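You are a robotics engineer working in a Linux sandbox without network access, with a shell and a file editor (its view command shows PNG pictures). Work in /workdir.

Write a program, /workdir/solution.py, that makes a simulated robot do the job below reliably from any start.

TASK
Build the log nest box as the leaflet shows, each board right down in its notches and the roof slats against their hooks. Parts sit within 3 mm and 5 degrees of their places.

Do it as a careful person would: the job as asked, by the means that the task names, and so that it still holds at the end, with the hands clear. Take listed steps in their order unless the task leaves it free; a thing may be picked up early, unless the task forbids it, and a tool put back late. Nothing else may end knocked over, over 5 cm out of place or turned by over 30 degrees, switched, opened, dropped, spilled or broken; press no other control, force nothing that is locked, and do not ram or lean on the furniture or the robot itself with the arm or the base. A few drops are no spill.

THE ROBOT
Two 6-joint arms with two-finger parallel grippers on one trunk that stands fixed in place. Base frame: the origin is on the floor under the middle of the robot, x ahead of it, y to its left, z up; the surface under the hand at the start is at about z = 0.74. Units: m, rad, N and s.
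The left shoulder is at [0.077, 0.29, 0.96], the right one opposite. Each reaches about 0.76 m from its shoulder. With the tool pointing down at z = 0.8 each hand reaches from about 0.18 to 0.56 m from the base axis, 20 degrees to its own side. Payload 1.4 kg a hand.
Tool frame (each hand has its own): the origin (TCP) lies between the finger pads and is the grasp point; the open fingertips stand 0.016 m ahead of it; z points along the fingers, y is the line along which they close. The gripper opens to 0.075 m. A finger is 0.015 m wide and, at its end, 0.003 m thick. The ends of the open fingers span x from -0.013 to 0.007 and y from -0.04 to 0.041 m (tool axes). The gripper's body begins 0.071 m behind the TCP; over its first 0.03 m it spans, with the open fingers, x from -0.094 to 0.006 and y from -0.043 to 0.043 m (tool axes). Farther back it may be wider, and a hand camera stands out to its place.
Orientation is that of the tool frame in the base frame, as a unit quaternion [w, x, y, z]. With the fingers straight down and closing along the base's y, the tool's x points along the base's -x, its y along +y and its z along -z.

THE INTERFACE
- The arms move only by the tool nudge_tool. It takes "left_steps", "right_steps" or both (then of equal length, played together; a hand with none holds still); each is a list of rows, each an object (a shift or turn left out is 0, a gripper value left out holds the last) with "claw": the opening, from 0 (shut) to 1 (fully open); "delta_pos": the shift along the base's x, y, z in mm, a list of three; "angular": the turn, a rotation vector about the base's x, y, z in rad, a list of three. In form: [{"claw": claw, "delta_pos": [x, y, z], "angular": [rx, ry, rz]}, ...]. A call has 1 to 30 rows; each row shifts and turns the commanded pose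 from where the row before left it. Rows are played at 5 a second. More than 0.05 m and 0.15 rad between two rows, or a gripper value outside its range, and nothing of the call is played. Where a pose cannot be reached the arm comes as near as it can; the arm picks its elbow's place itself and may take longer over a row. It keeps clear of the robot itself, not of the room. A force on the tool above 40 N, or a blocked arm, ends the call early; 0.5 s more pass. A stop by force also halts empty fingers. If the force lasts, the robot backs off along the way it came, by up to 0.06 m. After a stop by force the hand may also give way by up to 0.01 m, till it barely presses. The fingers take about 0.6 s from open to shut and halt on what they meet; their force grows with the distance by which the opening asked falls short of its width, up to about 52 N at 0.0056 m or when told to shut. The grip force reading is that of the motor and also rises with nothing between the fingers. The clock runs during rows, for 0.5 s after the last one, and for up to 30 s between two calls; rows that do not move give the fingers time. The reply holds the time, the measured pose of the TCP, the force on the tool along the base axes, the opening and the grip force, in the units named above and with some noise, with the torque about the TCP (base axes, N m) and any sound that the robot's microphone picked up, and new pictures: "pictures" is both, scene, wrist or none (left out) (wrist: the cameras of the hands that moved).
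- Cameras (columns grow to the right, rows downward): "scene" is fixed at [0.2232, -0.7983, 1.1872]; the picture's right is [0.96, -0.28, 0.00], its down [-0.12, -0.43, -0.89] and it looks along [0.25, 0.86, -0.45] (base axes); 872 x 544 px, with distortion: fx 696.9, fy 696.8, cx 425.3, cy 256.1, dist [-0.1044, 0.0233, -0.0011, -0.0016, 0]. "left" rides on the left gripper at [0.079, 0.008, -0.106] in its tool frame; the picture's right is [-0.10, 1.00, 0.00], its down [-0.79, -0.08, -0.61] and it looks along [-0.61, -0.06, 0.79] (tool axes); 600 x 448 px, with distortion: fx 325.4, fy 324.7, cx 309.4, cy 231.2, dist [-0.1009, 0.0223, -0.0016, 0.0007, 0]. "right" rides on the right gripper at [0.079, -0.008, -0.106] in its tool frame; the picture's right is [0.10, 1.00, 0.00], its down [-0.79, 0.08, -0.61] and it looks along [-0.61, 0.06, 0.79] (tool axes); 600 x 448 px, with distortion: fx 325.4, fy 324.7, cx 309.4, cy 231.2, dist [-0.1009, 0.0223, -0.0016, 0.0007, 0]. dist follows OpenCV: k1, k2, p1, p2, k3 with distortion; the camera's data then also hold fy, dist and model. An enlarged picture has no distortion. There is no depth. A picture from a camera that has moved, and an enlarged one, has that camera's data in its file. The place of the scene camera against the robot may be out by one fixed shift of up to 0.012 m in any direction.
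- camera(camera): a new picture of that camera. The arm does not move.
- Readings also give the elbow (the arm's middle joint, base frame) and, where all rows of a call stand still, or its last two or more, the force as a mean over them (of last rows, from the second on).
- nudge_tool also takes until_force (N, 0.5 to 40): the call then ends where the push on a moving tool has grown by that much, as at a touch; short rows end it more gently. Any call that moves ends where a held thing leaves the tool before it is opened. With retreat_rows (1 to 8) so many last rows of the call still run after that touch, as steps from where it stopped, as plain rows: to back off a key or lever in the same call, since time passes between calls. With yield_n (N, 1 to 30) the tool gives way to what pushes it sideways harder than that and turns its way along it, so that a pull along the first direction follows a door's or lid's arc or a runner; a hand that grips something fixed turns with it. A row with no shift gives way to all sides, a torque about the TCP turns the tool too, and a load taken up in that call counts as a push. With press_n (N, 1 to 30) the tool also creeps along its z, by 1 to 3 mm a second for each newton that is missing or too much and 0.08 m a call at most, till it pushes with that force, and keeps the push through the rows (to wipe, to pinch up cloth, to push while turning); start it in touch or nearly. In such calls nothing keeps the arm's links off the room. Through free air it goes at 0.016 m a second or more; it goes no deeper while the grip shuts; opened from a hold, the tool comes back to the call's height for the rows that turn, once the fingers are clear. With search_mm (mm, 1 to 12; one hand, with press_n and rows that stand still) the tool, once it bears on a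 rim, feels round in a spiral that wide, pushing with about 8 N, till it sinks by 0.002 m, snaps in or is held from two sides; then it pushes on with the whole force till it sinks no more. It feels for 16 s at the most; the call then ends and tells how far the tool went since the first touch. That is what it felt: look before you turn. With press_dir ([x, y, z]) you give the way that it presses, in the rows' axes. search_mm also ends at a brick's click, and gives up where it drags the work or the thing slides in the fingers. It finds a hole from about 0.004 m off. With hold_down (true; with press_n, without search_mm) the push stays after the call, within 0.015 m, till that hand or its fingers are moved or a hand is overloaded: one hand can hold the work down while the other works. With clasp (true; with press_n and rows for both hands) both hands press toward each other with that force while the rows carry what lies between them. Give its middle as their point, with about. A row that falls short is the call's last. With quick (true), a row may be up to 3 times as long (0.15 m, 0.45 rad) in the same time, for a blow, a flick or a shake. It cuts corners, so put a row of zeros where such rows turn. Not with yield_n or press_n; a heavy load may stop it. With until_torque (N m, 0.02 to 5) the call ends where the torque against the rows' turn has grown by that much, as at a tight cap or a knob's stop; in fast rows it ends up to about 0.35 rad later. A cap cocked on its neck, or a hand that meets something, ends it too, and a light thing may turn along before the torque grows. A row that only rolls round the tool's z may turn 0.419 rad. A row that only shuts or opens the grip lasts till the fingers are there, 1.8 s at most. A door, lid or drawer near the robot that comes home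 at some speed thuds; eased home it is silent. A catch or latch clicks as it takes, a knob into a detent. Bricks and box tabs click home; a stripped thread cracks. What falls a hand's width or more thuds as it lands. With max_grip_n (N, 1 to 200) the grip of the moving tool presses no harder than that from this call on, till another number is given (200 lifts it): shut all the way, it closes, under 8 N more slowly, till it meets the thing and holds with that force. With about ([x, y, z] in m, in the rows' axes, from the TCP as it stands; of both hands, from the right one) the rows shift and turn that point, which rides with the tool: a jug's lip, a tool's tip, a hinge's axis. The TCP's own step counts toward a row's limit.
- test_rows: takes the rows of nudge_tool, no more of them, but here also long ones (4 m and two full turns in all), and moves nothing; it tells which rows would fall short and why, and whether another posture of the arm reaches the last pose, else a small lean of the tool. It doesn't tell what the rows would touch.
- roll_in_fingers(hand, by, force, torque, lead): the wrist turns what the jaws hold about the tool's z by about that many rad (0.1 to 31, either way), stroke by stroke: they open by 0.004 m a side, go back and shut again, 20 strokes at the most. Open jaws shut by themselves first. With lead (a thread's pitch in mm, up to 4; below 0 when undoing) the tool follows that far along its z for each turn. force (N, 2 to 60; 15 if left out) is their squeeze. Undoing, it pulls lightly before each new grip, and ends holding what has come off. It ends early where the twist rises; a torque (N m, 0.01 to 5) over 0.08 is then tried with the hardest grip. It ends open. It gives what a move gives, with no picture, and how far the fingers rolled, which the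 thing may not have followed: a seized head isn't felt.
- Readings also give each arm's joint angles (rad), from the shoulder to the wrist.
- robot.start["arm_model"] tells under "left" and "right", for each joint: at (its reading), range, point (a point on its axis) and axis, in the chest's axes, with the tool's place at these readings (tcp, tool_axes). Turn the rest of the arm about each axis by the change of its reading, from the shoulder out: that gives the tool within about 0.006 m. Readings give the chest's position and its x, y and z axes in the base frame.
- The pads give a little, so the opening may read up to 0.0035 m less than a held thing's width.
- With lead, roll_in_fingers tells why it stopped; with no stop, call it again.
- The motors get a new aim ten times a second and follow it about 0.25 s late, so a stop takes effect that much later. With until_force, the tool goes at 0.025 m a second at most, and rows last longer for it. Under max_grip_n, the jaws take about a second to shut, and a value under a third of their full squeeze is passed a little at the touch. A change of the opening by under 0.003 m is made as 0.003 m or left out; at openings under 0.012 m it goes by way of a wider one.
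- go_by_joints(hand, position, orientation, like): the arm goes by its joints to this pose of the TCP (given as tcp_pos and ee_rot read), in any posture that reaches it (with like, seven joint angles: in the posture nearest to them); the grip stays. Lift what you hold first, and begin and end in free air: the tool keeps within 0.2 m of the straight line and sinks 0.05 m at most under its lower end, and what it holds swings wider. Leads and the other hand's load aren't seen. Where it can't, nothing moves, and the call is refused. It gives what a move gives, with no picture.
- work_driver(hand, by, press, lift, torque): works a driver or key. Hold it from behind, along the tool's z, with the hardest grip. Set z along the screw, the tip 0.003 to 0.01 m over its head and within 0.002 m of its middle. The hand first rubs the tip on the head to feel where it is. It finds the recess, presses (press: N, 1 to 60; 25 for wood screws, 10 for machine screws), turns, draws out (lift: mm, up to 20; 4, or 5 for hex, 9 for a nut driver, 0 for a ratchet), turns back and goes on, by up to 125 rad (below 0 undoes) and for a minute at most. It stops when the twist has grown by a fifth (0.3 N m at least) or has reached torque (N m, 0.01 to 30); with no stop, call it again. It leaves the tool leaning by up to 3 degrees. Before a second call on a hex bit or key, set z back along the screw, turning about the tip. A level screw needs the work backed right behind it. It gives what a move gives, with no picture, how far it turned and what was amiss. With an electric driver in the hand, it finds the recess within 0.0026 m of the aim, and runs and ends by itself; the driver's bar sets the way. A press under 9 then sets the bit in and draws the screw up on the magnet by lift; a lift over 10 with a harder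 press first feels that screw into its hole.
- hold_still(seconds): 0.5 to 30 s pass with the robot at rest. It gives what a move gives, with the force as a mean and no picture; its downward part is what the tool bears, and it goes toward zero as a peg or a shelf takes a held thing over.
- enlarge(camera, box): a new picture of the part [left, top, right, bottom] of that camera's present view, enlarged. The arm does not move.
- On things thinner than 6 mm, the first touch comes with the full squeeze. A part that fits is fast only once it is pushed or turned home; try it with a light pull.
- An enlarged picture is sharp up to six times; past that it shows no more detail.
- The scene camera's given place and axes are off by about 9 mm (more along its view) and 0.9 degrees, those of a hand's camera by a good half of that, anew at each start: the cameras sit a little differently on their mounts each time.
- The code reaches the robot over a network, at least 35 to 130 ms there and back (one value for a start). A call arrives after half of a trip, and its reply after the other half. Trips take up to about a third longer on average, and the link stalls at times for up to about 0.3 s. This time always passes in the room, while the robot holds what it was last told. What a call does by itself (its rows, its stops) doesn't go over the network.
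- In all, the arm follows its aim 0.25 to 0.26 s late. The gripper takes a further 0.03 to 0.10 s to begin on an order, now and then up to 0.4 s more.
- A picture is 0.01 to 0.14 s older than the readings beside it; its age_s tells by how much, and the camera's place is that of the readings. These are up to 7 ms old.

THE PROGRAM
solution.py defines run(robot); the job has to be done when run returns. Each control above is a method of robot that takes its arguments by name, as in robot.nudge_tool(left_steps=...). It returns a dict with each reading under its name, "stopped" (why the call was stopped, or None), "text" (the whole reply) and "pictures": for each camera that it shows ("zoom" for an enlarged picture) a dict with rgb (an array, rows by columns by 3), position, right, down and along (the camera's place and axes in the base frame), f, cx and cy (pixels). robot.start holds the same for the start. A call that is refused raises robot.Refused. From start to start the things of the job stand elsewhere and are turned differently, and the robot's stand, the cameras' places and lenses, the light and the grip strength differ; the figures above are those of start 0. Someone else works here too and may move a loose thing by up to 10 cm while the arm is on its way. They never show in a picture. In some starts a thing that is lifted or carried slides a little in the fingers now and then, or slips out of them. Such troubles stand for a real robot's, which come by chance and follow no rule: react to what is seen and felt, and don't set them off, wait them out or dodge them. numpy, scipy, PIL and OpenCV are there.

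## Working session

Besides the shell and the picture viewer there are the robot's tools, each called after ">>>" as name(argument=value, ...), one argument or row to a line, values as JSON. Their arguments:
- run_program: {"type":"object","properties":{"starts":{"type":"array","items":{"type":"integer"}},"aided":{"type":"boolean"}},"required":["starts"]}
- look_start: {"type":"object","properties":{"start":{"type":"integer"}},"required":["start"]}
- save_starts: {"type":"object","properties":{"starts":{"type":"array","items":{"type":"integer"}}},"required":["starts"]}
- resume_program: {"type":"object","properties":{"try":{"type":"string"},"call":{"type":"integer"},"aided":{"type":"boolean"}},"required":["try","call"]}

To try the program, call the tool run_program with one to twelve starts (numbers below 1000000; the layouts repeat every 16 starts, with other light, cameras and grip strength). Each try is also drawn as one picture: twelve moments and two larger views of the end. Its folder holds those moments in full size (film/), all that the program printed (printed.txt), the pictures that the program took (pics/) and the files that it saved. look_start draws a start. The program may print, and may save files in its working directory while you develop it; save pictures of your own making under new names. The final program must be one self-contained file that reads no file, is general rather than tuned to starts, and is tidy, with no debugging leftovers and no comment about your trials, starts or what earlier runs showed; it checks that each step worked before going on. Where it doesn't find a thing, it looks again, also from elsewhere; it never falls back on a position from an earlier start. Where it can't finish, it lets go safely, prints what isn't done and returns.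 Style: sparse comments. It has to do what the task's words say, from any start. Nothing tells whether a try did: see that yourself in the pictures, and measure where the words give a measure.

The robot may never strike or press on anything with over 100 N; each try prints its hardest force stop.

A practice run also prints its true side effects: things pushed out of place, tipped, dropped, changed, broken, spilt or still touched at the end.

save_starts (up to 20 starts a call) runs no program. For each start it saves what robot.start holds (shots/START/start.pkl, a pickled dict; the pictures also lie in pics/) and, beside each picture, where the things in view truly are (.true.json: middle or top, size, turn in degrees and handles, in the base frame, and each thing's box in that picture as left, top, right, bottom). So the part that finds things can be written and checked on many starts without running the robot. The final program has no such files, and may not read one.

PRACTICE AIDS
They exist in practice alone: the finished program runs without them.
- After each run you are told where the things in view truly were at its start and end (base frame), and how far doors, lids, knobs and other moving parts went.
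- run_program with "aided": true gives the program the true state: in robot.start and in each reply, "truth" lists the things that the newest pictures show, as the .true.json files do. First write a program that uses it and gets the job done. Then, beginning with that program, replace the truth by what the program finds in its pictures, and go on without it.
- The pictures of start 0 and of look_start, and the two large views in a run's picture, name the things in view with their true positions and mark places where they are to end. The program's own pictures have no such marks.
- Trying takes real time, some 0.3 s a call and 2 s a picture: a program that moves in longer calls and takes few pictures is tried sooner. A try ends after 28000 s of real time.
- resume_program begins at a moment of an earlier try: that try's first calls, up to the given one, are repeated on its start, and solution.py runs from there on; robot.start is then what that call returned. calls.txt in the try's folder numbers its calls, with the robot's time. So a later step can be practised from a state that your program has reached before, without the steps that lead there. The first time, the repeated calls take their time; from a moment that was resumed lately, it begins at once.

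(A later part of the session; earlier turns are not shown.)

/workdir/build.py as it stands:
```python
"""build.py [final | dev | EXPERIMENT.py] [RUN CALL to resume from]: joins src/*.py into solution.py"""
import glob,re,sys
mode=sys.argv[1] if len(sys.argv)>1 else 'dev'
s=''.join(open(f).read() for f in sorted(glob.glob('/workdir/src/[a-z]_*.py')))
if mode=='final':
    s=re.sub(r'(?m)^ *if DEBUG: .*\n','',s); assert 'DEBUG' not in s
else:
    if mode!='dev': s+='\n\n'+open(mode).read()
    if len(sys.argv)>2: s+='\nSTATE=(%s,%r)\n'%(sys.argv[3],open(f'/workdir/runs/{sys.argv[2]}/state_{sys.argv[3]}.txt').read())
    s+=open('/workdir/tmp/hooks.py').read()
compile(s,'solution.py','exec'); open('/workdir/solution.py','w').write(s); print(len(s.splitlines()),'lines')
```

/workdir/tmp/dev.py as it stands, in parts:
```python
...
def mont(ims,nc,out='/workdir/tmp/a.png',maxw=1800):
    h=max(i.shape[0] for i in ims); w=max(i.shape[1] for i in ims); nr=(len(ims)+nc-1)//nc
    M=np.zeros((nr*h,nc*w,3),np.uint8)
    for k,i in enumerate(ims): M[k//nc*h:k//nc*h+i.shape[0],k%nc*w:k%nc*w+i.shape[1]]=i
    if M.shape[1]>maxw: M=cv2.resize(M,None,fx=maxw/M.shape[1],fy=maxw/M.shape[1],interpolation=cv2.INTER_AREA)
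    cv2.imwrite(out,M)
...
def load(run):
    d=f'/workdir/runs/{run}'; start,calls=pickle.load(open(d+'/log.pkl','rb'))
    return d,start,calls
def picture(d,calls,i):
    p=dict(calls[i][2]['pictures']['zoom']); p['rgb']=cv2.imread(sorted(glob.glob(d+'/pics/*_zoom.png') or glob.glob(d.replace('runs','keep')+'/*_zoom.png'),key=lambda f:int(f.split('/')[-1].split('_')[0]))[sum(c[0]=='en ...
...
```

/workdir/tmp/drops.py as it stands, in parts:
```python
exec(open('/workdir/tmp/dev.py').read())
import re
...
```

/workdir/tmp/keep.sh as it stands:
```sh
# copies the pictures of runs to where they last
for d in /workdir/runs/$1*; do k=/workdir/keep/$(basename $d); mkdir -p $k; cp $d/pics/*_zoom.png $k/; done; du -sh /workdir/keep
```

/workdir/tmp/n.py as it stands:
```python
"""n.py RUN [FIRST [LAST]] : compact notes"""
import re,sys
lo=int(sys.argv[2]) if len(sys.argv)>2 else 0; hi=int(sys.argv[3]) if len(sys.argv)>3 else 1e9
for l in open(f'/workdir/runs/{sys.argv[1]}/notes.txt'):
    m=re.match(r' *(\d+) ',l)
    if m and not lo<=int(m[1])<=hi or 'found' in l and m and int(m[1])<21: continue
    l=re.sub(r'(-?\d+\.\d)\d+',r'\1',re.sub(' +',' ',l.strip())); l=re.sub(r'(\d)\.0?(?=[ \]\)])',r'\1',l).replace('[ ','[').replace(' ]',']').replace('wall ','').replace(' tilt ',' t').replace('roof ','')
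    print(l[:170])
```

>>> run_program(
  starts=[112,113,114,115,116,117,118,119,120,121,122,123],
  aided=true,
)

```text
start 112: the program ran to its end; ended at 972 s after 687 calls; force stops 0; side effects: none; picture: runs/044_start112/film.png
truly, at the start (base frame, m): nest box floor middle [0.393, 0.032, 0.767], turned -26.0 degrees; notched wall board middle [0.27, 0.191, 0.77], turned 0.0 degrees; notched wall board middle [0.442, 0.19, 0.77], turned 0.0 degrees; notched wall board middle [0.27, 0.236, 0.77], turned 0.0 degrees; notched wall board middle [0.442, 0.235, 0.77], turned 0.0 degrees; notched wall board middle [0.27, 0.281, 0.77], turned 0.0 degrees; notched wall board middle [0.442, 0.28, 0.77], turned 0.0 degrees; notched wall board middle [0.27, 0.326, 0.77], turned 0.0 degrees; notched wall board middle [0.442, 0.325, 0.77], turned 0.0 degrees; notched wall board middle [0.27, 0.371, 0.77], turned 0.0 degrees; notched wall board middle [0.442, 0.37, 0.77], turned 0.0 degrees; entrance gable middle [0.272, -0.329, 0.781], turned 0.0 degrees; plain gable middle [0.44, -0.33, 0.781], turned 0.0 degrees; green roof slat middle [0.271, -0.159, 0.757], turned -90.0 degrees; green roof slat middle [0.441, -0.16, 0.757], turned -90.0 degrees; green roof slat middle [0.271, -0.239, 0.757], turned -90.0 degrees
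truly, at the end (base frame, m): nest box floor middle [0.393, 0.031, 0.767], turned -26.0 degrees; notched wall board middle [0.44, 0.008, 0.785], turned 64.0 degrees; notched wall board middle [0.346, 0.054, 0.785], turned 63.0 degrees; notched wall board middle [0.347, 0.055, 0.825], turned 63.0 degrees; notched wall board middle [0.37, -0.015, 0.805], turned -27.0 degrees; notched wall board middle [0.44, 0.008, 0.825], turned 63.0 degrees; notched wall board middle [0.416, 0.078, 0.805], turned -27.0 degrees; notched wall board middle [0.347, 0.055, 0.864], turned 63.0 degrees; notched wall board middle [0.37, -0.015, 0.845], turned -27.0 degrees; notched wall board middle [0.44, 0.008, 0.864], turned 63.0 degrees; notched wall board middle [0.417, 0.078, 0.845], turned -27.0 degrees; entrance gable middle [0.417, 0.078, 0.896], turned 153.0 degrees; plain gable middle [0.369, -0.015, 0.896], turned -27.0 degrees; green roof slat middle [0.369, 0.043, 0.917], turned 152.0 degrees; green roof slat middle [0.341, 0.057, 0.895], turned -28.0 degrees; green roof slat middle [0.445, 0.005, 0.895], turned 152.0 degrees
a wall board slipped out of the left hand
a wall board slipped out of the left hand
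a wall board slipped out of the left hand
the roof slat would not go down
The nest box is built.
calls 687, real 2709 s, in calls 2405 s

start 113: the program ran to its end; ended at 679 s after 459 calls; force stops 0; side effects: none; picture: runs/044_start113/film.png
truly, at the start (base frame, m): nest box floor middle [0.432, -0.012, 0.767], turned -87.0 degrees; notched wall board middle [0.302, 0.156, 0.77], turned 3.0 degrees; notched wall board middle [0.587, 0.104, 0.752], turned 76.0 degrees; notched wall board middle [0.299, 0.201, 0.77], turned 3.0 degrees; notched wall board middle [0.471, 0.21, 0.77], turned 3.0 degrees; notched wall board middle [0.297, 0.246, 0.77], turned 3.0 degrees; notched wall board middle [0.469, 0.255, 0.77], turned 3.0 degrees; notched wall board middle [0.295, 0.291, 0.77], turned 3.0 degrees; notched wall board middle [0.466, 0.3, 0.77], turned 3.0 degrees; notched wall board middle [0.292, 0.336, 0.77], turned 3.0 degrees; notched wall board middle [0.464, 0.345, 0.77], turned 3.0 degrees; entrance gable middle [0.331, -0.363, 0.781], turned 3.0 degrees; plain gable middle [0.499, -0.354, 0.781], turned 3.0 degrees; green roof slat middle [0.321, -0.193, 0.757], turned -87.0 degrees; green roof slat middle [0.491, -0.184, 0.757], turned -87.0 degrees; green roof slat middle [0.325, -0.273, 0.757], turned -87.0 degrees
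truly, at the end (base frame, m): nest box floor middle [0.404, 0.005, 0.767], turned -91.0 degrees; notched wall board middle [0.354, 0.094, 0.771], turned 4.0 degrees; notched wall board middle [0.403, -0.048, 0.785], turned -1.0 degrees; notched wall board middle [0.351, 0.005, 0.805], turned -91.0 degrees; notched wall board middle [0.455, 0.003, 0.805], turned -91.0 degrees; notched wall board middle [0.404, 0.056, 0.785], turned -1.0 degrees; notched wall board middle [0.402, -0.048, 0.825], turned -1.0 degrees; notched wall board middle [0.404, 0.056, 0.825], turned -1.0 degrees; notched wall board middle [0.455, 0.004, 0.845], turned -91.0 degrees; notched wall board middle [0.351, 0.005, 0.845], turned -91.0 degrees; notched wall board middle [0.404, 0.056, 0.865], turned -1.0 degrees; entrance gable middle [0.331, -0.363, 0.781], turned 3.0 degrees; plain gable middle [0.499, -0.354, 0.781], turned 3.0 degrees; green roof slat middle [0.321, -0.193, 0.757], turned -87.0 degrees; green roof slat middle [0.491, -0.184, 0.757], turned -87.0 degrees; green roof slat middle [0.325, -0.273, 0.757], turned -87.0 degrees
a wall board slipped out of the left hand
the wall board cannot be set in as it is held
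no wall board was found
Not in place: 1 wall board, 2 gable, 4 roof slat, 1 ridge
calls 459, real 1700 s, in calls 1487 s

start 114: the program ran to its end; ended at 1514 s after 1306 calls; force stops 0; side effects: none; picture: runs/044_start114/film.png
truly, at the start (base frame, m): nest box floor middle [0.418, -0.092, 0.767], turned -169.0 degrees; notched wall board middle [0.311, 0.106, 0.77], turned -8.0 degrees; notched wall board middle [0.482, 0.081, 0.77], turned -8.0 degrees; notched wall board middle [0.318, 0.15, 0.77], turned -8.0 degrees; notched wall board middle [0.488, 0.126, 0.77], turned -8.0 degrees; notched wall board middle [0.324, 0.195, 0.77], turned -8.0 degrees; notched wall board middle [0.495, 0.17, 0.77], turned -8.0 degrees; notched wall board middle [0.331, 0.239, 0.77], turned -8.0 degrees; notched wall board middle [0.501, 0.215, 0.77], turned -8.0 degrees; notched wall board middle [0.337, 0.284, 0.77], turned -8.0 degrees; notched wall board middle [0.508, 0.259, 0.77], turned -8.0 degrees; entrance gable middle [0.238, -0.409, 0.781], turned -8.0 degrees; plain gable middle [0.404, -0.433, 0.781], turned -8.0 degrees; green roof slat middle [0.268, -0.216, 0.757], turned -92.0 degrees; green roof slat middle [0.43, -0.265, 0.757], turned -98.0 degrees; green roof slat middle [0.25, -0.32, 0.757], turned -98.0 degrees
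truly, at the end (base frame, m): nest box floor middle [0.403, -0.07, 0.767], turned 150.0 degrees; notched wall board middle [0.448, -0.096, 0.785], turned 60.0 degrees; notched wall board middle [0.436, -0.052, 0.788], turned 54.0 degrees; notched wall board middle [0.318, 0.15, 0.77], turned -8.0 degrees; notched wall board middle [0.377, -0.115, 0.805], turned -30.0 degrees; notched wall board middle [0.358, -0.044, 0.785], turned -120.0 degrees; notched wall board middle [0.288, 0.072, 0.778], turned 120.0 degrees; notched wall board middle [0.331, 0.239, 0.77], turned -8.0 degrees; notched wall board middle [0.501, 0.215, 0.77], turned -8.0 degrees; notched wall board middle [0.338, 0.284, 0.77], turned -8.0 degrees; notched wall board middle [0.508, 0.259, 0.77], turned -8.0 degrees; entrance gable middle [0.238, -0.409, 0.781], turned -8.0 degrees; plain gable middle [0.404, -0.433, 0.781], turned -8.0 degrees; green roof slat middle [0.268, -0.216, 0.757], turned -92.0 degrees; green roof slat middle [0.43, -0.265, 0.757], turned -98.0 degrees; green roof slat middle [0.25, -0.32, 0.757], turned -98.0 degrees
a wall board slipped out of the right hand
the wall board would not go down
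the wall board would not go down
the wall board would not go down
the wall board would not go down
the wall board would not go down
the wall board would not go down
the wall board would not go down
the wall board would not go down
the wall board would not go down
the wall board would not go down
the wall board would not go down
the wall board would not go down
the wall board would not go down
Not in place: 7 wall board, 2 gable, 4 roof slat, 1 ridge
calls 1306, real 5476 s, in calls 5171 s

start 115: the program ran to its end; ended at 1266 s after 851 calls; force stops 0; side effects: none; picture: runs/044_start115/film.png
truly, at the start (base frame, m): nest box floor middle [0.39, 0.011, 0.767], turned -92.0 degrees; notched wall board middle [0.257, 0.133, 0.77], turned 2.0 degrees; notched wall board middle [0.541, 0.08, 0.746], turned -85.0 degrees; notched wall board middle [0.255, 0.178, 0.77], turned 2.0 degrees; notched wall board middle [0.427, 0.183, 0.77], turned 2.0 degrees; notched wall board middle [0.254, 0.223, 0.77], turned 2.0 degrees; notched wall board middle [0.426, 0.228, 0.77], turned 2.0 degrees; notched wall board middle [0.253, 0.268, 0.77], turned 2.0 degrees; notched wall board middle [0.425, 0.273, 0.77], turned 2.0 degrees; notched wall board middle [0.252, 0.313, 0.77], turned 2.0 degrees; notched wall board middle [0.424, 0.318, 0.77], turned 2.0 degrees; entrance gable middle [0.273, -0.387, 0.781], turned 2.0 degrees; plain gable middle [0.441, -0.382, 0.781], turned 2.0 degrees; green roof slat middle [0.268, -0.217, 0.757], turned -88.0 degrees; green roof slat middle [0.438, -0.212, 0.757], turned -88.0 degrees; green roof slat middle [0.27, -0.297, 0.757], turned -88.0 degrees
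truly, at the end (base frame, m): nest box floor middle [0.378, 0.093, 0.775], turned -22.0 degrees; notched wall board middle [0.329, 0.112, 0.794], turned 67.0 degrees; notched wall board middle [0.357, 0.042, 0.809], turned 158.0 degrees; notched wall board middle [0.425, 0.072, 0.791], turned 67.0 degrees; notched wall board middle [0.397, 0.138, 0.816], turned -22.0 degrees; notched wall board middle [0.425, 0.069, 0.831], turned 67.0 degrees; notched wall board middle [0.329, 0.109, 0.834], turned -113.0 degrees; notched wall board middle [0.328, 0.105, 0.874], turned 67.0 degrees; notched wall board middle [0.397, 0.135, 0.856], turned -22.0 degrees; notched wall board middle [0.425, 0.066, 0.871], turned 67.0 degrees; notched wall board middle [0.356, 0.039, 0.849], turned -22.0 degrees; entrance gable middle [0.273, -0.387, 0.781], turned 2.0 degrees; plain gable middle [0.473, 0.193, 0.762], turned -15.0 degrees; green roof slat middle [0.268, -0.217, 0.757], turned -88.0 degrees; green roof slat middle [0.438, -0.212, 0.757], turned -88.0 degrees; green roof slat middle [0.27, -0.297, 0.757], turned -88.0 degrees
a wall board slipped out of the right hand
the wall board does not sit right
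a wall board slipped out of the left hand
the wall board does not sit right
the wall board does not sit right
the wall board does not sit right
the wall board does not sit right
the gable does not sit right
the gable does not sit right
the gable would not go down
the wall board does not sit right
Not in place: 10 wall board, 2 gable, 4 roof slat, 1 ridge
calls 851, real 3673 s, in calls 3306 s

start 116: the program ran to its end; ended at 1352 s after 867 calls; force stops 0; side effects: none; picture: runs/044_start116/film.png
truly, at the start (base frame, m): nest box floor middle [0.434, -0.074, 0.767], turned -99.0 degrees; notched wall board middle [0.341, 0.117, 0.77], turned -9.0 degrees; notched wall board middle [0.511, 0.091, 0.77], turned -9.0 degrees; notched wall board middle [0.347, 0.161, 0.77], turned -9.0 degrees; notched wall board middle [0.518, 0.136, 0.77], turned -9.0 degrees; notched wall board middle [0.354, 0.206, 0.77], turned -9.0 degrees; notched wall board middle [0.524, 0.18, 0.77], turned -9.0 degrees; notched wall board middle [0.361, 0.25, 0.77], turned -9.0 degrees; notched wall board middle [0.531, 0.225, 0.77], turned -9.0 degrees; notched wall board middle [0.368, 0.295, 0.77], turned -9.0 degrees; notched wall board middle [0.538, 0.269, 0.77], turned -9.0 degrees; entrance gable middle [0.264, -0.397, 0.781], turned -9.0 degrees; plain gable middle [0.431, -0.423, 0.781], turned -9.0 degrees; green roof slat middle [0.289, -0.229, 0.757], turned -99.0 degrees; green roof slat middle [0.457, -0.255, 0.757], turned -99.0 degrees; green roof slat middle [0.277, -0.308, 0.757], turned -99.0 degrees
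truly, at the end (base frame, m): nest box floor middle [0.397, -0.084, 0.767], turned 158.0 degrees; notched wall board middle [0.446, -0.103, 0.825], turned 68.0 degrees; notched wall board middle [0.446, -0.103, 0.864], turned 68.0 degrees; notched wall board middle [0.446, -0.104, 0.785], turned -112.0 degrees; notched wall board middle [0.349, -0.064, 0.785], turned -112.0 degrees; notched wall board middle [0.378, -0.132, 0.805], turned -22.0 degrees; notched wall board middle [0.417, -0.036, 0.805], turned -22.0 degrees; notched wall board middle [0.349, -0.065, 0.825], turned 68.0 degrees; notched wall board middle [0.378, -0.132, 0.845], turned -21.0 degrees; notched wall board middle [0.349, -0.065, 0.864], turned -112.0 degrees; notched wall board middle [0.417, -0.036, 0.845], turned -22.0 degrees; entrance gable middle [0.378, -0.132, 0.896], turned -22.0 degrees; plain gable middle [0.416, -0.035, 0.896], turned -22.0 degrees; green roof slat middle [0.343, -0.062, 0.895], turned -22.0 degrees; green roof slat middle [0.451, -0.104, 0.895], turned -22.0 degrees; green roof slat middle [0.371, -0.075, 0.917], turned -22.0 degrees
a floor slipped out of the right hand
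a wall board slipped out of the left hand
a wall board slipped out of the left hand
a wall board slipped out of the left hand
a roof slat slipped out of the right hand
The nest box is built.
calls 867, real 3365 s, in calls 2969 s

start 117: the program ran to its end; ended at 1046 s after 726 calls; force stops 3, the hardest at 45 N; side effects: none; picture: runs/044_start117/film.png
truly, at the start (base frame, m): nest box floor middle [0.413, -0.022, 0.767], turned -160.0 degrees; notched wall board middle [0.316, 0.165, 0.77], turned -3.0 degrees; notched wall board middle [0.488, 0.156, 0.77], turned -3.0 degrees; notched wall board middle [0.318, 0.21, 0.77], turned -3.0 degrees; notched wall board middle [0.49, 0.201, 0.77], turned -3.0 degrees; notched wall board middle [0.321, 0.255, 0.77], turned -3.0 degrees; notched wall board middle [0.492, 0.246, 0.77], turned -3.0 degrees; notched wall board middle [0.323, 0.299, 0.77], turned -3.0 degrees; notched wall board middle [0.495, 0.291, 0.77], turned -3.0 degrees; notched wall board middle [0.325, 0.344, 0.77], turned -3.0 degrees; notched wall board middle [0.497, 0.336, 0.77], turned -3.0 degrees; entrance gable middle [0.293, -0.355, 0.781], turned -3.0 degrees; plain gable middle [0.461, -0.363, 0.781], turned -3.0 degrees; green roof slat middle [0.3, -0.185, 0.757], turned -93.0 degrees; green roof slat middle [0.47, -0.193, 0.757], turned -93.0 degrees; green roof slat middle [0.296, -0.265, 0.757], turned -93.0 degrees
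truly, at the end (base frame, m): nest box floor middle [0.413, -0.022, 0.767], turned -160.0 degrees; notched wall board middle [0.431, -0.07, 0.845], turned -160.0 degrees; notched wall board middle [0.365, -0.04, 0.785], turned -70.0 degrees; notched wall board middle [0.396, 0.027, 0.805], turned 20.0 degrees; notched wall board middle [0.462, -0.004, 0.785], turned -70.0 degrees; notched wall board middle [0.365, -0.039, 0.825], turned -70.0 degrees; notched wall board middle [0.431, -0.071, 0.805], turned 20.0 degrees; notched wall board middle [0.463, -0.004, 0.864], turned -71.0 degrees; notched wall board middle [0.462, -0.004, 0.825], turned -70.0 degrees; notched wall board middle [0.396, 0.028, 0.845], turned -160.0 degrees; notched wall board middle [0.365, -0.039, 0.864], turned -71.0 degrees; entrance gable middle [0.431, -0.07, 0.896], turned 19.0 degrees; plain gable middle [0.397, 0.028, 0.896], turned 19.0 degrees; green roof slat middle [0.469, -0.003, 0.895], turned -161.0 degrees; green roof slat middle [0.359, -0.042, 0.895], turned 19.0 degrees; green roof slat middle [0.44, -0.013, 0.917], turned -161.0 degrees
the wall board has moved
a wall board slipped out of the left hand
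a wall board slipped out of the left hand
the fingers missed the wall board
the fingers missed the wall board
the fingers missed the wall board
the fingers missed the wall board
the fingers missed the ridge
The nest box is built.
calls 726, real 2913 s, in calls 2570 s

start 118: the program ran to its end; ended at 1154 s after 756 calls; force stops 0; side effects: none; picture: runs/044_start118/film.png
truly, at the start (base frame, m): nest box floor middle [0.46, -0.041, 0.767], turned -48.0 degrees; notched wall board middle [0.356, 0.166, 0.77], turned -7.0 degrees; notched wall board middle [0.527, 0.144, 0.77], turned -7.0 degrees; notched wall board middle [0.362, 0.211, 0.77], turned -7.0 degrees; notched wall board middle [0.533, 0.189, 0.77], turned -7.0 degrees; notched wall board middle [0.368, 0.256, 0.77], turned -7.0 degrees; notched wall board middle [0.538, 0.233, 0.77], turned -7.0 degrees; notched wall board middle [0.374, 0.3, 0.77], turned -7.0 degrees; notched wall board middle [0.544, 0.278, 0.77], turned -7.0 degrees; notched wall board middle [0.38, 0.345, 0.77], turned -7.0 degrees; notched wall board middle [0.55, 0.323, 0.77], turned -7.0 degrees; entrance gable middle [0.29, -0.349, 0.781], turned -7.0 degrees; plain gable middle [0.457, -0.371, 0.781], turned -7.0 degrees; green roof slat middle [0.311, -0.181, 0.757], turned -97.0 degrees; green roof slat middle [0.48, -0.203, 0.757], turned -97.0 degrees; green roof slat middle [0.301, -0.26, 0.757], turned -97.0 degrees
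truly, at the end (base frame, m): nest box floor middle [0.453, 0.014, 0.767], turned -91.0 degrees; notched wall board middle [0.452, -0.037, 0.785], turned -1.0 degrees; notched wall board middle [0.454, 0.067, 0.785], turned -1.0 degrees; notched wall board middle [0.505, 0.014, 0.805], turned 89.0 degrees; notched wall board middle [0.451, -0.037, 0.825], turned -1.0 degrees; notched wall board middle [0.454, 0.067, 0.825], turned -1.0 degrees; notched wall board middle [0.401, 0.016, 0.805], turned -91.0 degrees; notched wall board middle [0.505, 0.015, 0.845], turned -91.0 degrees; notched wall board middle [0.401, 0.017, 0.845], turned -91.0 degrees; notched wall board middle [0.454, 0.068, 0.865], turned -1.0 degrees; notched wall board middle [0.452, -0.036, 0.865], turned -1.0 degrees; entrance gable middle [0.401, 0.017, 0.896], turned 88.0 degrees; plain gable middle [0.505, 0.015, 0.896], turned 89.0 degrees; green roof slat middle [0.455, 0.074, 0.895], turned -91.0 degrees; green roof slat middle [0.451, -0.045, 0.9], turned -91.0 degrees; green roof slat middle [0.338, -0.149, 0.757], turned -110.0 degrees
the floor has moved
a floor slipped out of the right hand
a wall board slipped out of the left hand
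a wall board slipped out of the left hand
a gable slipped out of the right hand
the roof slat does not sit right
the roof slat would not go down
Not in place: 2 gable, 4 roof slat, 1 ridge
calls 756, real 3097 s, in calls 2698 s

start 119: the program ran to its end; ended at 1167 s after 766 calls; force stops 0; side effects: none; picture: runs/044_start119/film.png
truly, at the start (base frame, m): nest box floor middle [0.414, 0.0, 0.767], turned 91.0 degrees; notched wall board middle [0.299, 0.153, 0.77], turned -2.0 degrees; notched wall board middle [0.471, 0.146, 0.77], turned -2.0 degrees; notched wall board middle [0.301, 0.198, 0.77], turned -2.0 degrees; notched wall board middle [0.473, 0.191, 0.77], turned -2.0 degrees; notched wall board middle [0.303, 0.243, 0.77], turned -2.0 degrees; notched wall board middle [0.475, 0.236, 0.77], turned -2.0 degrees; notched wall board middle [0.305, 0.288, 0.77], turned -2.0 degrees; notched wall board middle [0.476, 0.281, 0.77], turned -2.0 degrees; notched wall board middle [0.306, 0.333, 0.77], turned -2.0 degrees; notched wall board middle [0.478, 0.326, 0.77], turned -2.0 degrees; entrance gable middle [0.282, -0.367, 0.781], turned -2.0 degrees; plain gable middle [0.45, -0.373, 0.781], turned -2.0 degrees; green roof slat middle [0.287, -0.197, 0.757], turned -92.0 degrees; green roof slat middle [0.457, -0.204, 0.757], turned -92.0 degrees; green roof slat middle [0.284, -0.277, 0.757], turned -92.0 degrees
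truly, at the end (base frame, m): nest box floor middle [0.413, 0.0, 0.767], turned 91.0 degrees; notched wall board middle [0.412, 0.051, 0.785], turned 1.0 degrees; notched wall board middle [0.414, -0.053, 0.785], turned 1.0 degrees; notched wall board middle [0.413, 0.052, 0.825], turned 0.0 degrees; notched wall board middle [0.361, -0.001, 0.805], turned -90.0 degrees; notched wall board middle [0.465, 0.0, 0.805], turned -90.0 degrees; notched wall board middle [0.414, -0.052, 0.825], turned 0.0 degrees; notched wall board middle [0.361, -0.001, 0.845], turned -90.0 degrees; notched wall board middle [0.465, 0.0, 0.845], turned -90.0 degrees; notched wall board middle [0.413, 0.052, 0.865], turned 1.0 degrees; notched wall board middle [0.413, -0.052, 0.865], turned 1.0 degrees; green roof slat middle [0.411, 0.058, 0.895], turned 91.0 degrees; green roof slat middle [0.415, -0.058, 0.895], turned -89.0 degrees; green roof slat middle [0.32, -0.14, 0.77], turned 69.0 degrees; green roof slat middle [0.413, -0.027, 0.917], turned -89.0 degrees; walnut ridge beam middle [0.257, -0.02, 0.77], turned -93.0 degrees
a wall board slipped out of the left hand
a wall board slipped out of the left hand
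a gable slipped out of the right hand
a gable slipped out of the left hand
a roof slat slipped out of the right hand
a roof slat slipped out of the right hand
no roof slat was found
Not in place: 1 roof slat, 1 ridge
calls 766, real 2983 s, in calls 2604 s

start 120: the program ran to its end; ended at 1370 s after 894 calls; force stops 0; side effects: none; picture: runs/044_start120/film.png
truly, at the start (base frame, m): nest box floor middle [0.433, 0.222, 0.767], turned 109.0 degrees; notched wall board middle [0.297, 0.367, 0.77], turned 13.0 degrees; notched wall board middle [0.465, 0.405, 0.77], turned 13.0 degrees; notched wall board middle [0.287, 0.411, 0.77], turned 13.0 degrees; notched wall board middle [0.455, 0.449, 0.77], turned 13.0 degrees; notched wall board middle [0.277, 0.455, 0.77], turned 13.0 degrees; notched wall board middle [0.445, 0.493, 0.77], turned 13.0 degrees; notched wall board middle [0.267, 0.499, 0.77], turned 13.0 degrees; notched wall board middle [0.435, 0.537, 0.77], turned 13.0 degrees; notched wall board middle [0.258, 0.543, 0.77], turned 13.0 degrees; notched wall board middle [0.425, 0.581, 0.77], turned 13.0 degrees; entrance gable middle [0.414, -0.14, 0.781], turned 13.0 degrees; plain gable middle [0.578, -0.103, 0.781], turned 13.0 degrees; green roof slat middle [0.376, 0.026, 0.757], turned -77.0 degrees; green roof slat middle [0.541, 0.063, 0.757], turned -77.0 degrees; green roof slat middle [0.393, -0.052, 0.757], turned -77.0 degrees
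truly, at the end (base frame, m): nest box floor middle [0.433, 0.224, 0.767], turned 109.0 degrees; notched wall board middle [0.416, 0.274, 0.785], turned 19.0 degrees; notched wall board middle [0.45, 0.175, 0.785], turned 19.0 degrees; notched wall board middle [0.483, 0.242, 0.805], turned 109.0 degrees; notched wall board middle [0.384, 0.207, 0.805], turned -71.0 degrees; notched wall board middle [0.416, 0.274, 0.825], turned 20.0 degrees; notched wall board middle [0.451, 0.176, 0.825], turned 19.0 degrees; notched wall board middle [0.385, 0.208, 0.845], turned -71.0 degrees; notched wall board middle [0.483, 0.243, 0.845], turned -71.0 degrees; notched wall board middle [0.417, 0.275, 0.865], turned 20.0 degrees; notched wall board middle [0.451, 0.177, 0.865], turned 20.0 degrees; entrance gable middle [0.483, 0.244, 0.896], turned -71.0 degrees; plain gable middle [0.385, 0.208, 0.896], turned 109.0 degrees; green roof slat middle [0.415, 0.281, 0.895], turned -70.0 degrees; green roof slat middle [0.493, 0.183, 0.898], turned -66.0 degrees; green roof slat middle [0.406, -0.008, 0.757], turned 29.0 degrees
a wall board slipped out of the left hand
a roof slat slipped out of the left hand
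the fingers missed the roof slat
a roof slat slipped out of the left hand
a roof slat slipped out of the right hand
a roof slat slipped out of the right hand
the roof slat would not go down
the roof slat would not go down
the roof slat would not go down
the roof slat would not go down
Not in place: 4 roof slat, 1 ridge
calls 894, real 3411 s, in calls 3046 s

start 121: the program ran to its end; ended at 940 s after 664 calls; force stops 0; side effects: none; picture: runs/044_start121/film.png
truly, at the start (base frame, m): nest box floor middle [0.416, -0.029, 0.767], turned -84.0 degrees; notched wall board middle [0.276, 0.132, 0.77], turned 6.0 degrees; notched wall board middle [0.447, 0.151, 0.77], turned 6.0 degrees; notched wall board middle [0.271, 0.176, 0.77], turned 6.0 degrees; notched wall board middle [0.442, 0.195, 0.77], turned 6.0 degrees; notched wall board middle [0.266, 0.221, 0.77], turned 6.0 degrees; notched wall board middle [0.437, 0.24, 0.77], turned 6.0 degrees; notched wall board middle [0.261, 0.266, 0.77], turned 6.0 degrees; notched wall board middle [0.432, 0.285, 0.77], turned 6.0 degrees; notched wall board middle [0.256, 0.311, 0.77], turned 6.0 degrees; notched wall board middle [0.427, 0.33, 0.77], turned 6.0 degrees; entrance gable middle [0.336, -0.385, 0.781], turned 6.0 degrees; plain gable middle [0.503, -0.366, 0.781], turned 6.0 degrees; green roof slat middle [0.316, -0.216, 0.757], turned -84.0 degrees; green roof slat middle [0.485, -0.197, 0.757], turned -84.0 degrees; green roof slat middle [0.324, -0.326, 0.757], turned -94.0 degrees
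truly, at the end (base frame, m): nest box floor middle [0.416, -0.029, 0.767], turned -84.0 degrees; notched wall board middle [0.421, -0.081, 0.825], turned 6.0 degrees; notched wall board middle [0.422, -0.081, 0.785], turned 6.0 degrees; notched wall board middle [0.411, 0.023, 0.785], turned 6.0 degrees; notched wall board middle [0.468, -0.024, 0.805], turned -84.0 degrees; notched wall board middle [0.364, -0.035, 0.805], turned -84.0 degrees; notched wall board middle [0.468, -0.023, 0.845], turned -84.0 degrees; notched wall board middle [0.411, 0.023, 0.825], turned 6.0 degrees; notched wall board middle [0.364, -0.034, 0.845], turned -84.0 degrees; notched wall board middle [0.411, 0.023, 0.865], turned 6.0 degrees; notched wall board middle [0.421, -0.08, 0.865], turned 6.0 degrees; entrance gable middle [0.364, -0.034, 0.896], turned 96.0 degrees; plain gable middle [0.468, -0.023, 0.896], turned 96.0 degrees; green roof slat middle [0.41, 0.029, 0.895], turned -84.0 degrees; green roof slat middle [0.465, -0.13, 0.757], turned 96.0 degrees; green roof slat middle [0.417, -0.056, 0.917], turned -84.0 degrees
a wall board slipped out of the left hand
a roof slat slipped out of the right hand
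Not in place: 1 roof slat, 1 ridge
calls 664, real 2613 s, in calls 2320 s

start 122: the program ran to its end; ended at 507 s after 367 calls; force stops 0; side effects: none; picture: runs/044_start122/film.png
truly, at the start (base frame, m): nest box floor middle [0.43, -0.06, 0.767], turned 5.0 degrees; notched wall board middle [0.307, 0.154, 0.77], turned 1.0 degrees; notched wall board middle [0.553, 0.101, 0.77], turned -6.0 degrees; notched wall board middle [0.307, 0.199, 0.77], turned 1.0 degrees; notched wall board middle [0.479, 0.201, 0.77], turned 1.0 degrees; notched wall board middle [0.306, 0.244, 0.77], turned 1.0 degrees; notched wall board middle [0.478, 0.246, 0.77], turned 1.0 degrees; notched wall board middle [0.306, 0.289, 0.77], turned 1.0 degrees; notched wall board middle [0.478, 0.291, 0.77], turned 1.0 degrees; notched wall board middle [0.305, 0.334, 0.77], turned 1.0 degrees; notched wall board middle [0.477, 0.336, 0.77], turned 1.0 degrees; entrance gable middle [0.314, -0.366, 0.781], turned 1.0 degrees; plain gable middle [0.482, -0.364, 0.781], turned 1.0 degrees; green roof slat middle [0.311, -0.196, 0.757], turned -89.0 degrees; green roof slat middle [0.479, -0.209, 0.757], turned -93.0 degrees; green roof slat middle [0.312, -0.276, 0.757], turned -89.0 degrees
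truly, at the end (base frame, m): nest box floor middle [0.424, -0.026, 0.767], turned 82.0 degrees; notched wall board middle [0.432, 0.025, 0.785], turned -8.0 degrees; notched wall board middle [0.418, -0.078, 0.785], turned -8.0 degrees; notched wall board middle [0.373, -0.019, 0.805], turned -98.0 degrees; notched wall board middle [0.476, -0.034, 0.805], turned -98.0 degrees; notched wall board middle [0.431, 0.025, 0.825], turned -8.0 degrees; notched wall board middle [0.417, -0.078, 0.825], turned -8.0 degrees; notched wall board middle [0.306, 0.289, 0.77], turned 1.0 degrees; notched wall board middle [0.339, 0.145, 0.778], turned -140.0 degrees; notched wall board middle [0.305, 0.334, 0.77], turned 1.0 degrees; notched wall board middle [0.479, 0.342, 0.771], turned 1.0 degrees; entrance gable middle [0.314, -0.366, 0.781], turned 1.0 degrees; plain gable middle [0.482, -0.364, 0.781], turned 1.0 degrees; green roof slat middle [0.311, -0.196, 0.757], turned -89.0 degrees; green roof slat middle [0.479, -0.209, 0.757], turned -93.0 degrees; green roof slat middle [0.312, -0.276, 0.757], turned -89.0 degrees
a floor slipped out of the right hand
a wall board slipped out of the left hand
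a wall board slipped out of the left hand
the fingers missed the wall board
the fingers missed the wall board
the fingers missed the wall board
the fingers missed the wall board
the fingers missed the wall board
the fingers missed the wall board
the wall board has moved
the fingers missed the wall board
the fingers missed the wall board
the fingers missed the wall board
Not in place: 4 wall board, 2 gable, 4 roof slat, 1 ridge
calls 367, real 1570 s, in calls 1357 s

start 123: the program ran to its end; ended at 1199 s after 738 calls; force stops 0; side effects: none; picture: runs/044_start123/film.png
truly, at the start (base frame, m): nest box floor middle [0.476, -0.09, 0.767], turned -121.0 degrees; notched wall board middle [0.391, 0.119, 0.77], turned -7.0 degrees; notched wall board middle [0.562, 0.098, 0.77], turned -7.0 degrees; notched wall board middle [0.397, 0.164, 0.77], turned -7.0 degrees; notched wall board middle [0.568, 0.143, 0.77], turned -7.0 degrees; notched wall board middle [0.402, 0.209, 0.77], turned -7.0 degrees; notched wall board middle [0.573, 0.188, 0.77], turned -7.0 degrees; notched wall board middle [0.408, 0.253, 0.77], turned -7.0 degrees; notched wall board middle [0.578, 0.233, 0.77], turned -7.0 degrees; notched wall board middle [0.413, 0.298, 0.77], turned -7.0 degrees; notched wall board middle [0.584, 0.277, 0.77], turned -7.0 degrees; entrance gable middle [0.331, -0.397, 0.781], turned -7.0 degrees; plain gable middle [0.498, -0.417, 0.781], turned -7.0 degrees; green roof slat middle [0.35, -0.228, 0.757], turned -97.0 degrees; green roof slat middle [0.519, -0.249, 0.757], turned -97.0 degrees; green roof slat middle [0.341, -0.308, 0.757], turned -97.0 degrees
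truly, at the end (base frame, m): nest box floor middle [0.476, -0.09, 0.767], turned -120.0 degrees; notched wall board middle [0.522, -0.116, 0.805], turned 60.0 degrees; notched wall board middle [0.502, -0.045, 0.785], turned -30.0 degrees; notched wall board middle [0.503, -0.045, 0.865], turned -30.0 degrees; notched wall board middle [0.45, -0.135, 0.785], turned -30.0 degrees; notched wall board middle [0.522, -0.115, 0.845], turned 60.0 degrees; notched wall board middle [0.519, -0.016, 0.771], turned -30.0 degrees; notched wall board middle [0.432, -0.064, 0.805], turned 60.0 degrees; notched wall board middle [0.503, -0.045, 0.825], turned -30.0 degrees; notched wall board middle [0.45, -0.135, 0.825], turned -30.0 degrees; notched wall board middle [0.432, -0.064, 0.845], turned -120.0 degrees; entrance gable middle [0.331, -0.397, 0.781], turned -7.0 degrees; plain gable middle [0.498, -0.417, 0.781], turned -7.0 degrees; green roof slat middle [0.35, -0.228, 0.757], turned -97.0 degrees; green roof slat middle [0.519, -0.249, 0.757], turned -97.0 degrees; green roof slat middle [0.341, -0.308, 0.757], turned -97.0 degrees
a wall board slipped out of the left hand
a wall board slipped out of the left hand
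the fingers missed the wall board
the fingers missed the wall board
no wall board was found
a wall board slipped out of the right hand
Not in place: 1 wall board, 2 gable, 4 roof slat, 1 ridge
calls 738, real 2864 s, in calls 2518 s
```

```bash
cd /workdir; sh tmp/keep.sh 044; python build.py dev; for s in 113 114 115 118 119 120 121 122 123; do echo "== $s"; python tmp/n.py 044_start$s 21 | grep -E "DROPPED|found|lost|TROUBLE|shove|set down" | cut -c1-90 | sed 's/TROUBLE/!/; s/slipped out.*/slipped/' | head -26 | tr '\n' ';'; echo; done
```

```text
6.9G	/workdir/keep
2368 lines
== 113
33 set down (414.7 7.3 750.2 | 90 t0.2) (420 10 750 | 90 t0);43 DROPPED board 4 6;44 lost board (390.1 92.9 861.7 | 1.4 t3.2);44 ! a board slipped;104 ! the board cannot be set in as it is held;399 found board (238.6 -223.4 769.8 | -9.1 t0) 11.5 0;401 lost board (238.7 -223.4 769.8 | -9.1 t0);410 ! no board was found;
== 114
35 found gable (245.4 -402.5 750 | 171.9 t0) 10 0;64 found gable (414.1 -427.2 750 | 171.9 t0) 20.7 0;77 set down (417.7 -66.9 749.4 | -29.7 t0.2) (420 -70 750 | -30 t0);84 DROPPED board 8 11;85 lost board (457.6 -64.5 856.9 | 43.2 t2.8);85 ! a board slipped;196 ! the board would not go down;224 ! the board would not go down;358 ! the board would not go down;485 ! the board would not go down;590 ! the board would not go down;626 lost slat (439.8 -259.2 754.4 | 171.8 t0.5);685 ! the board would not go down;742 ! the board would not go down;857 ! the board would not go down;872 ! the board would not go down;982 ! the board would not go down;1087 ! the board would not go down;1192 ! the board would not go down;1286 ! the board would not go down;1305 set down (296.9 78.2 778.6 | -60 t0.2) (300 75 769.8 | -60 t0);
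== 115
22 found board (551.2 88.1 748.4 | 95.7 t89.8) 3.7 0;38 found gable (455.1 -375.3 750 | -177.9 t0) 17.1 0;51 set down (375.3 -1.8 753.9 | -22.5 t2.9) (380 -10 750 | -22.5 t0);60 DROPPED board 6 17;61 lost board (342.3 107.3 881.8 | 143.7 t8.2);61 ! a board slipped;63 found board (348 140 763.9 | 165.5 t90) 34.4 0;176 ! the board does not sit right;271 DROPPED board 3 11;272 lost board (315.7 179.4 871.5 | 19 t4.3);272 ! a board slipped;274 found board (309.4 170 763.4 | 13.4 t90) 44.8 0;356 ! the board does not sit right;391 ! the board does not sit right;426 ! the board does not sit right;467 ! the board does not sit right;633 ! the gable does not sit right;671 ! the gable does not sit right;739 ! the gable would not go down;746 ! the board does not sit right;754 lost gable (428.9 150 757.3 | 0 t0.6);754 found gable (429.9 149.6 762.8 | 2.1 t90) 13.6 0;754 set down (428.9 150 757.3 | 0 t0.6) (425 150 750 | -0 t0);803 lost floor (377.7 -3.3 753.9 | -22.9 t2.5);811 lost gable (430.1 149 764.6 | 2 t89.9);816 found gable (494.1 229 757 | -15.2 t87.2) 24.4 0;
== 118
29 found board (549.6 238 769.8 | 172.6 t0) 23.8 0;35 found board (372 215.3 769.8 | 172.7 t0) 35.1 0;39 ! the floor has moved;46 DROPPED floor 3 7;47 lost floor (481.8 -12.5 809.6 | 116.6 t0.2);47 ! a floor slipped;53 found floor (475.9 -20.9 749.9 | 123.8 t0) 79.2 0;66 set down (463.4 7.8 749.6 | 89.8 t0.2) (470 10 750 | 90 t0);132 DROPPED board 3 13;133 lost board (556.9 156.3 842.1 | -24.5 t1.8);133 ! a board slipped;136 found board (555.9 169.2 777.2 | 160.6 t0.8) 14 0;178 DROPPED board 6 15;179 lost board (506.6 157.3 866.8 | -35.3 t1.7);179 ! a board slipped;186 found board (494.6 141 767.5 | 142.6 t87.2) 23.4 0;395 DROPPED gable 6 15;396 lost gable (483.6 -223.6 873.8 | 30.8 t4.2);396 ! a gable slipped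;494 lost slat (482.5 -277.9 754.2 | -7.2 t0.1);494 found gable (475.6 -254.7 759.5 | -159.2 t1.1) 12.5 0;508 found slat (484.3 -278.2 754 | -7.2 t0) 29.4 0;637 ! the slat does not sit right;641 shove 4.5 -1 0.0;648 lost slat (468.9 -49.7 912 | 22.6 t33.6);654 lost slat (465.1 -50.3 893.5 | 0.3 t34.7);
== 119
25 found gable (447.8 -378.6 750 | 177.4 t0) 8.3 0;55 found board (300.6 194 769.8 | 177.8 t0) 41.6 0;112 lost board (470.1 189.7 809.8 | -2.1 t0.5);112 ! a board slipped;115 found board (465.6 204.6 764.2 | -2.8 t89.7) 44.3 0;227 lost board (470.3 128 922.9 | -0.7 t8.2);227 ! a board slipped;230 found board (443.6 166.1 777.4 | -3.1 t0.5) 40.2 0;379 DROPPED gable 8 14;380 lost gable (460.9 -176.2 940.1 | 50.1 t6.3);380 ! a gable slipped;382 found gable (424.4 -152.5 756 | -160.2 t90) 41.2 0;414 shove 25.2 0 0.1;421 lost slat (286.4 -200.9 754.2 | -2.2 t0);423 found slat (284 -205.1 754.1 | 174.7 t0) 43.5 0;434 DROPPED gable 6 36;435 lost gable (368 -154.1 994.5 | -165.4 t76.3);435 ! a gable slipped;437 found gable (364.9 -166.8 756 | -168.7 t90) 47.9 0;512 DROPPED slat 7 12;513 lost slat (277.5 -178.7 856.8 | -46.7 t5.6);513 ! a slat slipped;595 lost slat (450.4 -288.4 793.2 | -2.4 t0.5);595 ! a slat slipped;598 found slat (445.3 -289.1 754 | 177.5 t0) 44.7 0;717 ! no slat was found;
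== 120
79 found board (270.5 548.1 769.8 | 13.2 t0) 19.1 0;164 DROPPED board 7 13;165 lost board (418.8 361.8 855.3 | -29.3 t0.6);165 ! a board slipped;170 found board (407.1 371.6 777.1 | -26.8 t0.6) 40.5 0;429 DROPPED slat 8 12;430 lost slat (479.5 215.1 1020 | 17.1 t24.8);430 ! a slat slipped;491 lost slat (577.3 -7.1 754.1 | 13.2 t0);512 found slat (577.5 -6.8 754 | -166.7 t0) 31.5 0;571 ! the fingers missed the slat;580 DROPPED slat 5 7;581 lost slat (503.2 122.8 898.9 | 18.8 t24.8);581 ! a slat slipped;638 DROPPED slat 2 8;639 lost slat (428.5 1.4 824.6 | 13.9 t8.2);639 ! a slat slipped;641 found slat (413.7 -26.8 754 | -170.8 t0) 50.3 0;702 DROPPED slat 2 8;703 lost slat (432.2 18.2 825.8 | 10.8 t8.2);703 ! a slat slipped;707 found slat (417.8 -3.3 754 | -172.5 t0) 46.5 0;809 ! the slat would not go down;831 ! the slat would not go down;850 ! the slat would not go down;859 set down (476.2 -48.7 754.4 | 20.1 t0.2) (475 -50 754 | 20 t0);
== 121
256 lost gable (515.8 -364.2 749.8 | -173.4 t0);278 found gable (516 -364.3 750 | 6.7 t0) 32.2 0;286 DROPPED board 3 11;287 lost board (332.7 264.5 858.5 | 6.3 t2);287 ! a board slipped;290 found board (305.5 288.1 778.3 | -173.3 t0.7) 42.4 0;382 DROPPED slat 3 7;383 lost slat (472.7 -159.9 866 | 6 t16.4);383 ! a slat slipped;553 found slat (477.3 -132.3 755 | 5.7 t1.6) 8.3 0;559 shove 6.2 1 0.1;566 lost slat (463.3 -179.1 750.5 | -37.6 t0.9);
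== 122
27 lost floor (440.6 -54.7 789 | 5 t0.1);27 ! a floor slipped;31 found floor (437 -57.8 749.9 | -175.3 t0.1) 81.7 0;45 set down (434.5 -22.5 749.6 | 82.5 t0.1) (440 -20 750 | 82.5 t0);56 lost gable (483.1 -361.4 749 | -179.8 t2.4);81 found gable (491.4 -361 750 | 0.5 t0) 21.6 0;144 DROPPED board 2 15;145 lost board (330.3 182.7 840.1 | -9.7 t1);145 ! a board slipped;150 found board (327.1 220.2 763.3 | -1.2 t89.6) 47.9 0;255 DROPPED board 8 16;256 lost board (528.1 174.8 858.5 | -38.4 t2.8);256 ! a board slipped;259 found board (528.3 244.7 763 | 153.9 t86.4) 45.7 0;265 lost board (488.3 339.6 769.7 | -179.5 t0.1);267 ! the fingers missed the board;269 found board (488.2 340.6 769.8 | 0.4 t0) 38.3 0;277 ! the fingers missed the board;285 ! the fingers missed the board;293 ! the fingers missed the board;302 ! the fingers missed the board;310 ! the fingers missed the board;313 ! the board has moved;321 ! the fingers missed the board;330 ! the fingers missed the board;339 ! the fingers missed the board;
== 123
112 DROPPED board 5 19;113 lost board (436.8 164.5 878.2 | -26.6 t7.7);113 ! a board slipped;127 lost board (409.4 164.7 769.7 | 173.5 t0.1);129 found board (408.9 164.4 769.8 | -6.2 t0) 10.5 0;200 DROPPED board 8 11;201 lost board (520.7 -50.3 889.7 | -23.8 t1.4);201 ! a board slipped;319 lost board (409.4 164.6 769.8 | -6.1 t0.1);321 ! the fingers missed the board;324 found board (407.8 151 769.8 | 173.5 t0) 14.8 0;326 found board (435.8 172.7 775.8 | -175.1 t1.5) 10.9 0;336 lost board (407.9 151.2 769.8 | 173.5 t0);374 lost board (434.7 180.2 778.4 | -174.8 t22.9);376 ! the fingers missed the board;379 found board (433.8 189.7 777.5 | -178.1 t0.3) 46.7 0;535 ! no board was found;549 found board (408.5 157.6 769.2 | -6.4 t19.8) 25 0;590 DROPPED board 4 12;591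 lost board (461.7 73.4 916.9 | -14.9 t23.7);591 ! a board slipped;594 found board (458.6 115.1 764.3 | 164.6 t89.8) 35.4 0;
```

```bash
cd /workdir && ls runs/044_start113/film | tr '\n' ' '; python - <<'E'
import glob,cv2,numpy as np
ims=[]
for s in (113,114,115,118,119,120,121,122,123):
    f=sorted(glob.glob(f'/workdir/runs/044_start{s}/film/*'))
    print(cv2.imread(f[-1]).shape,cv2.imread(f[-2]).shape,f[-1],f[-2]) if s==113 else 0
E
```

```text
00_0s.png 01_26s.png 02_62s.png 03_89s.png 04_113s.png 05_153s.png 06_215s.png 07_269s.png 08_337s.png 09_416s.png 10_554s.png 11_679s.png (400, 640, 3) (400, 640, 3) /workdir/runs/044_start113/film/11_679s.png /workdir/runs/044_start113/film/10_554s.png
```

```bash
cd /workdir && cat > tmp/pics.py <<'E'
"""pics.py NCOL SCALE RUN:CALL ... : raw pictures from several runs"""
exec(open('/workdir/tmp/dev.py').read())
ims=[]
for a in sys.argv[3:]:
    run,i=a.split(':'); d,start,calls=load(run.replace('_','_start')); j=int(i)-1
    while calls[j][0]!='enlarge': j+=1
    im=cv2.resize((255*(picture(d,calls,j)['rgb'][...,::-1]/255.)**.75).astype(np.uint8),None,fx=float(sys.argv[2]),fy=float(sys.argv[2]),interpolation=cv2.INTER_CUBIC)
    cv2.putText(im,run+':'+str(j+1),(5,20),0,.7,(0,0,255),2); ims.append(im)
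mont(ims,int(sys.argv[1]))
E
python tmp/pics.py 3 1 044_113:45 044_114:86 044_118:397 044_119:514 044_120:431 044_120:582 044_121:384 044_123:114 044_123:202
```

```text
(no output)
```

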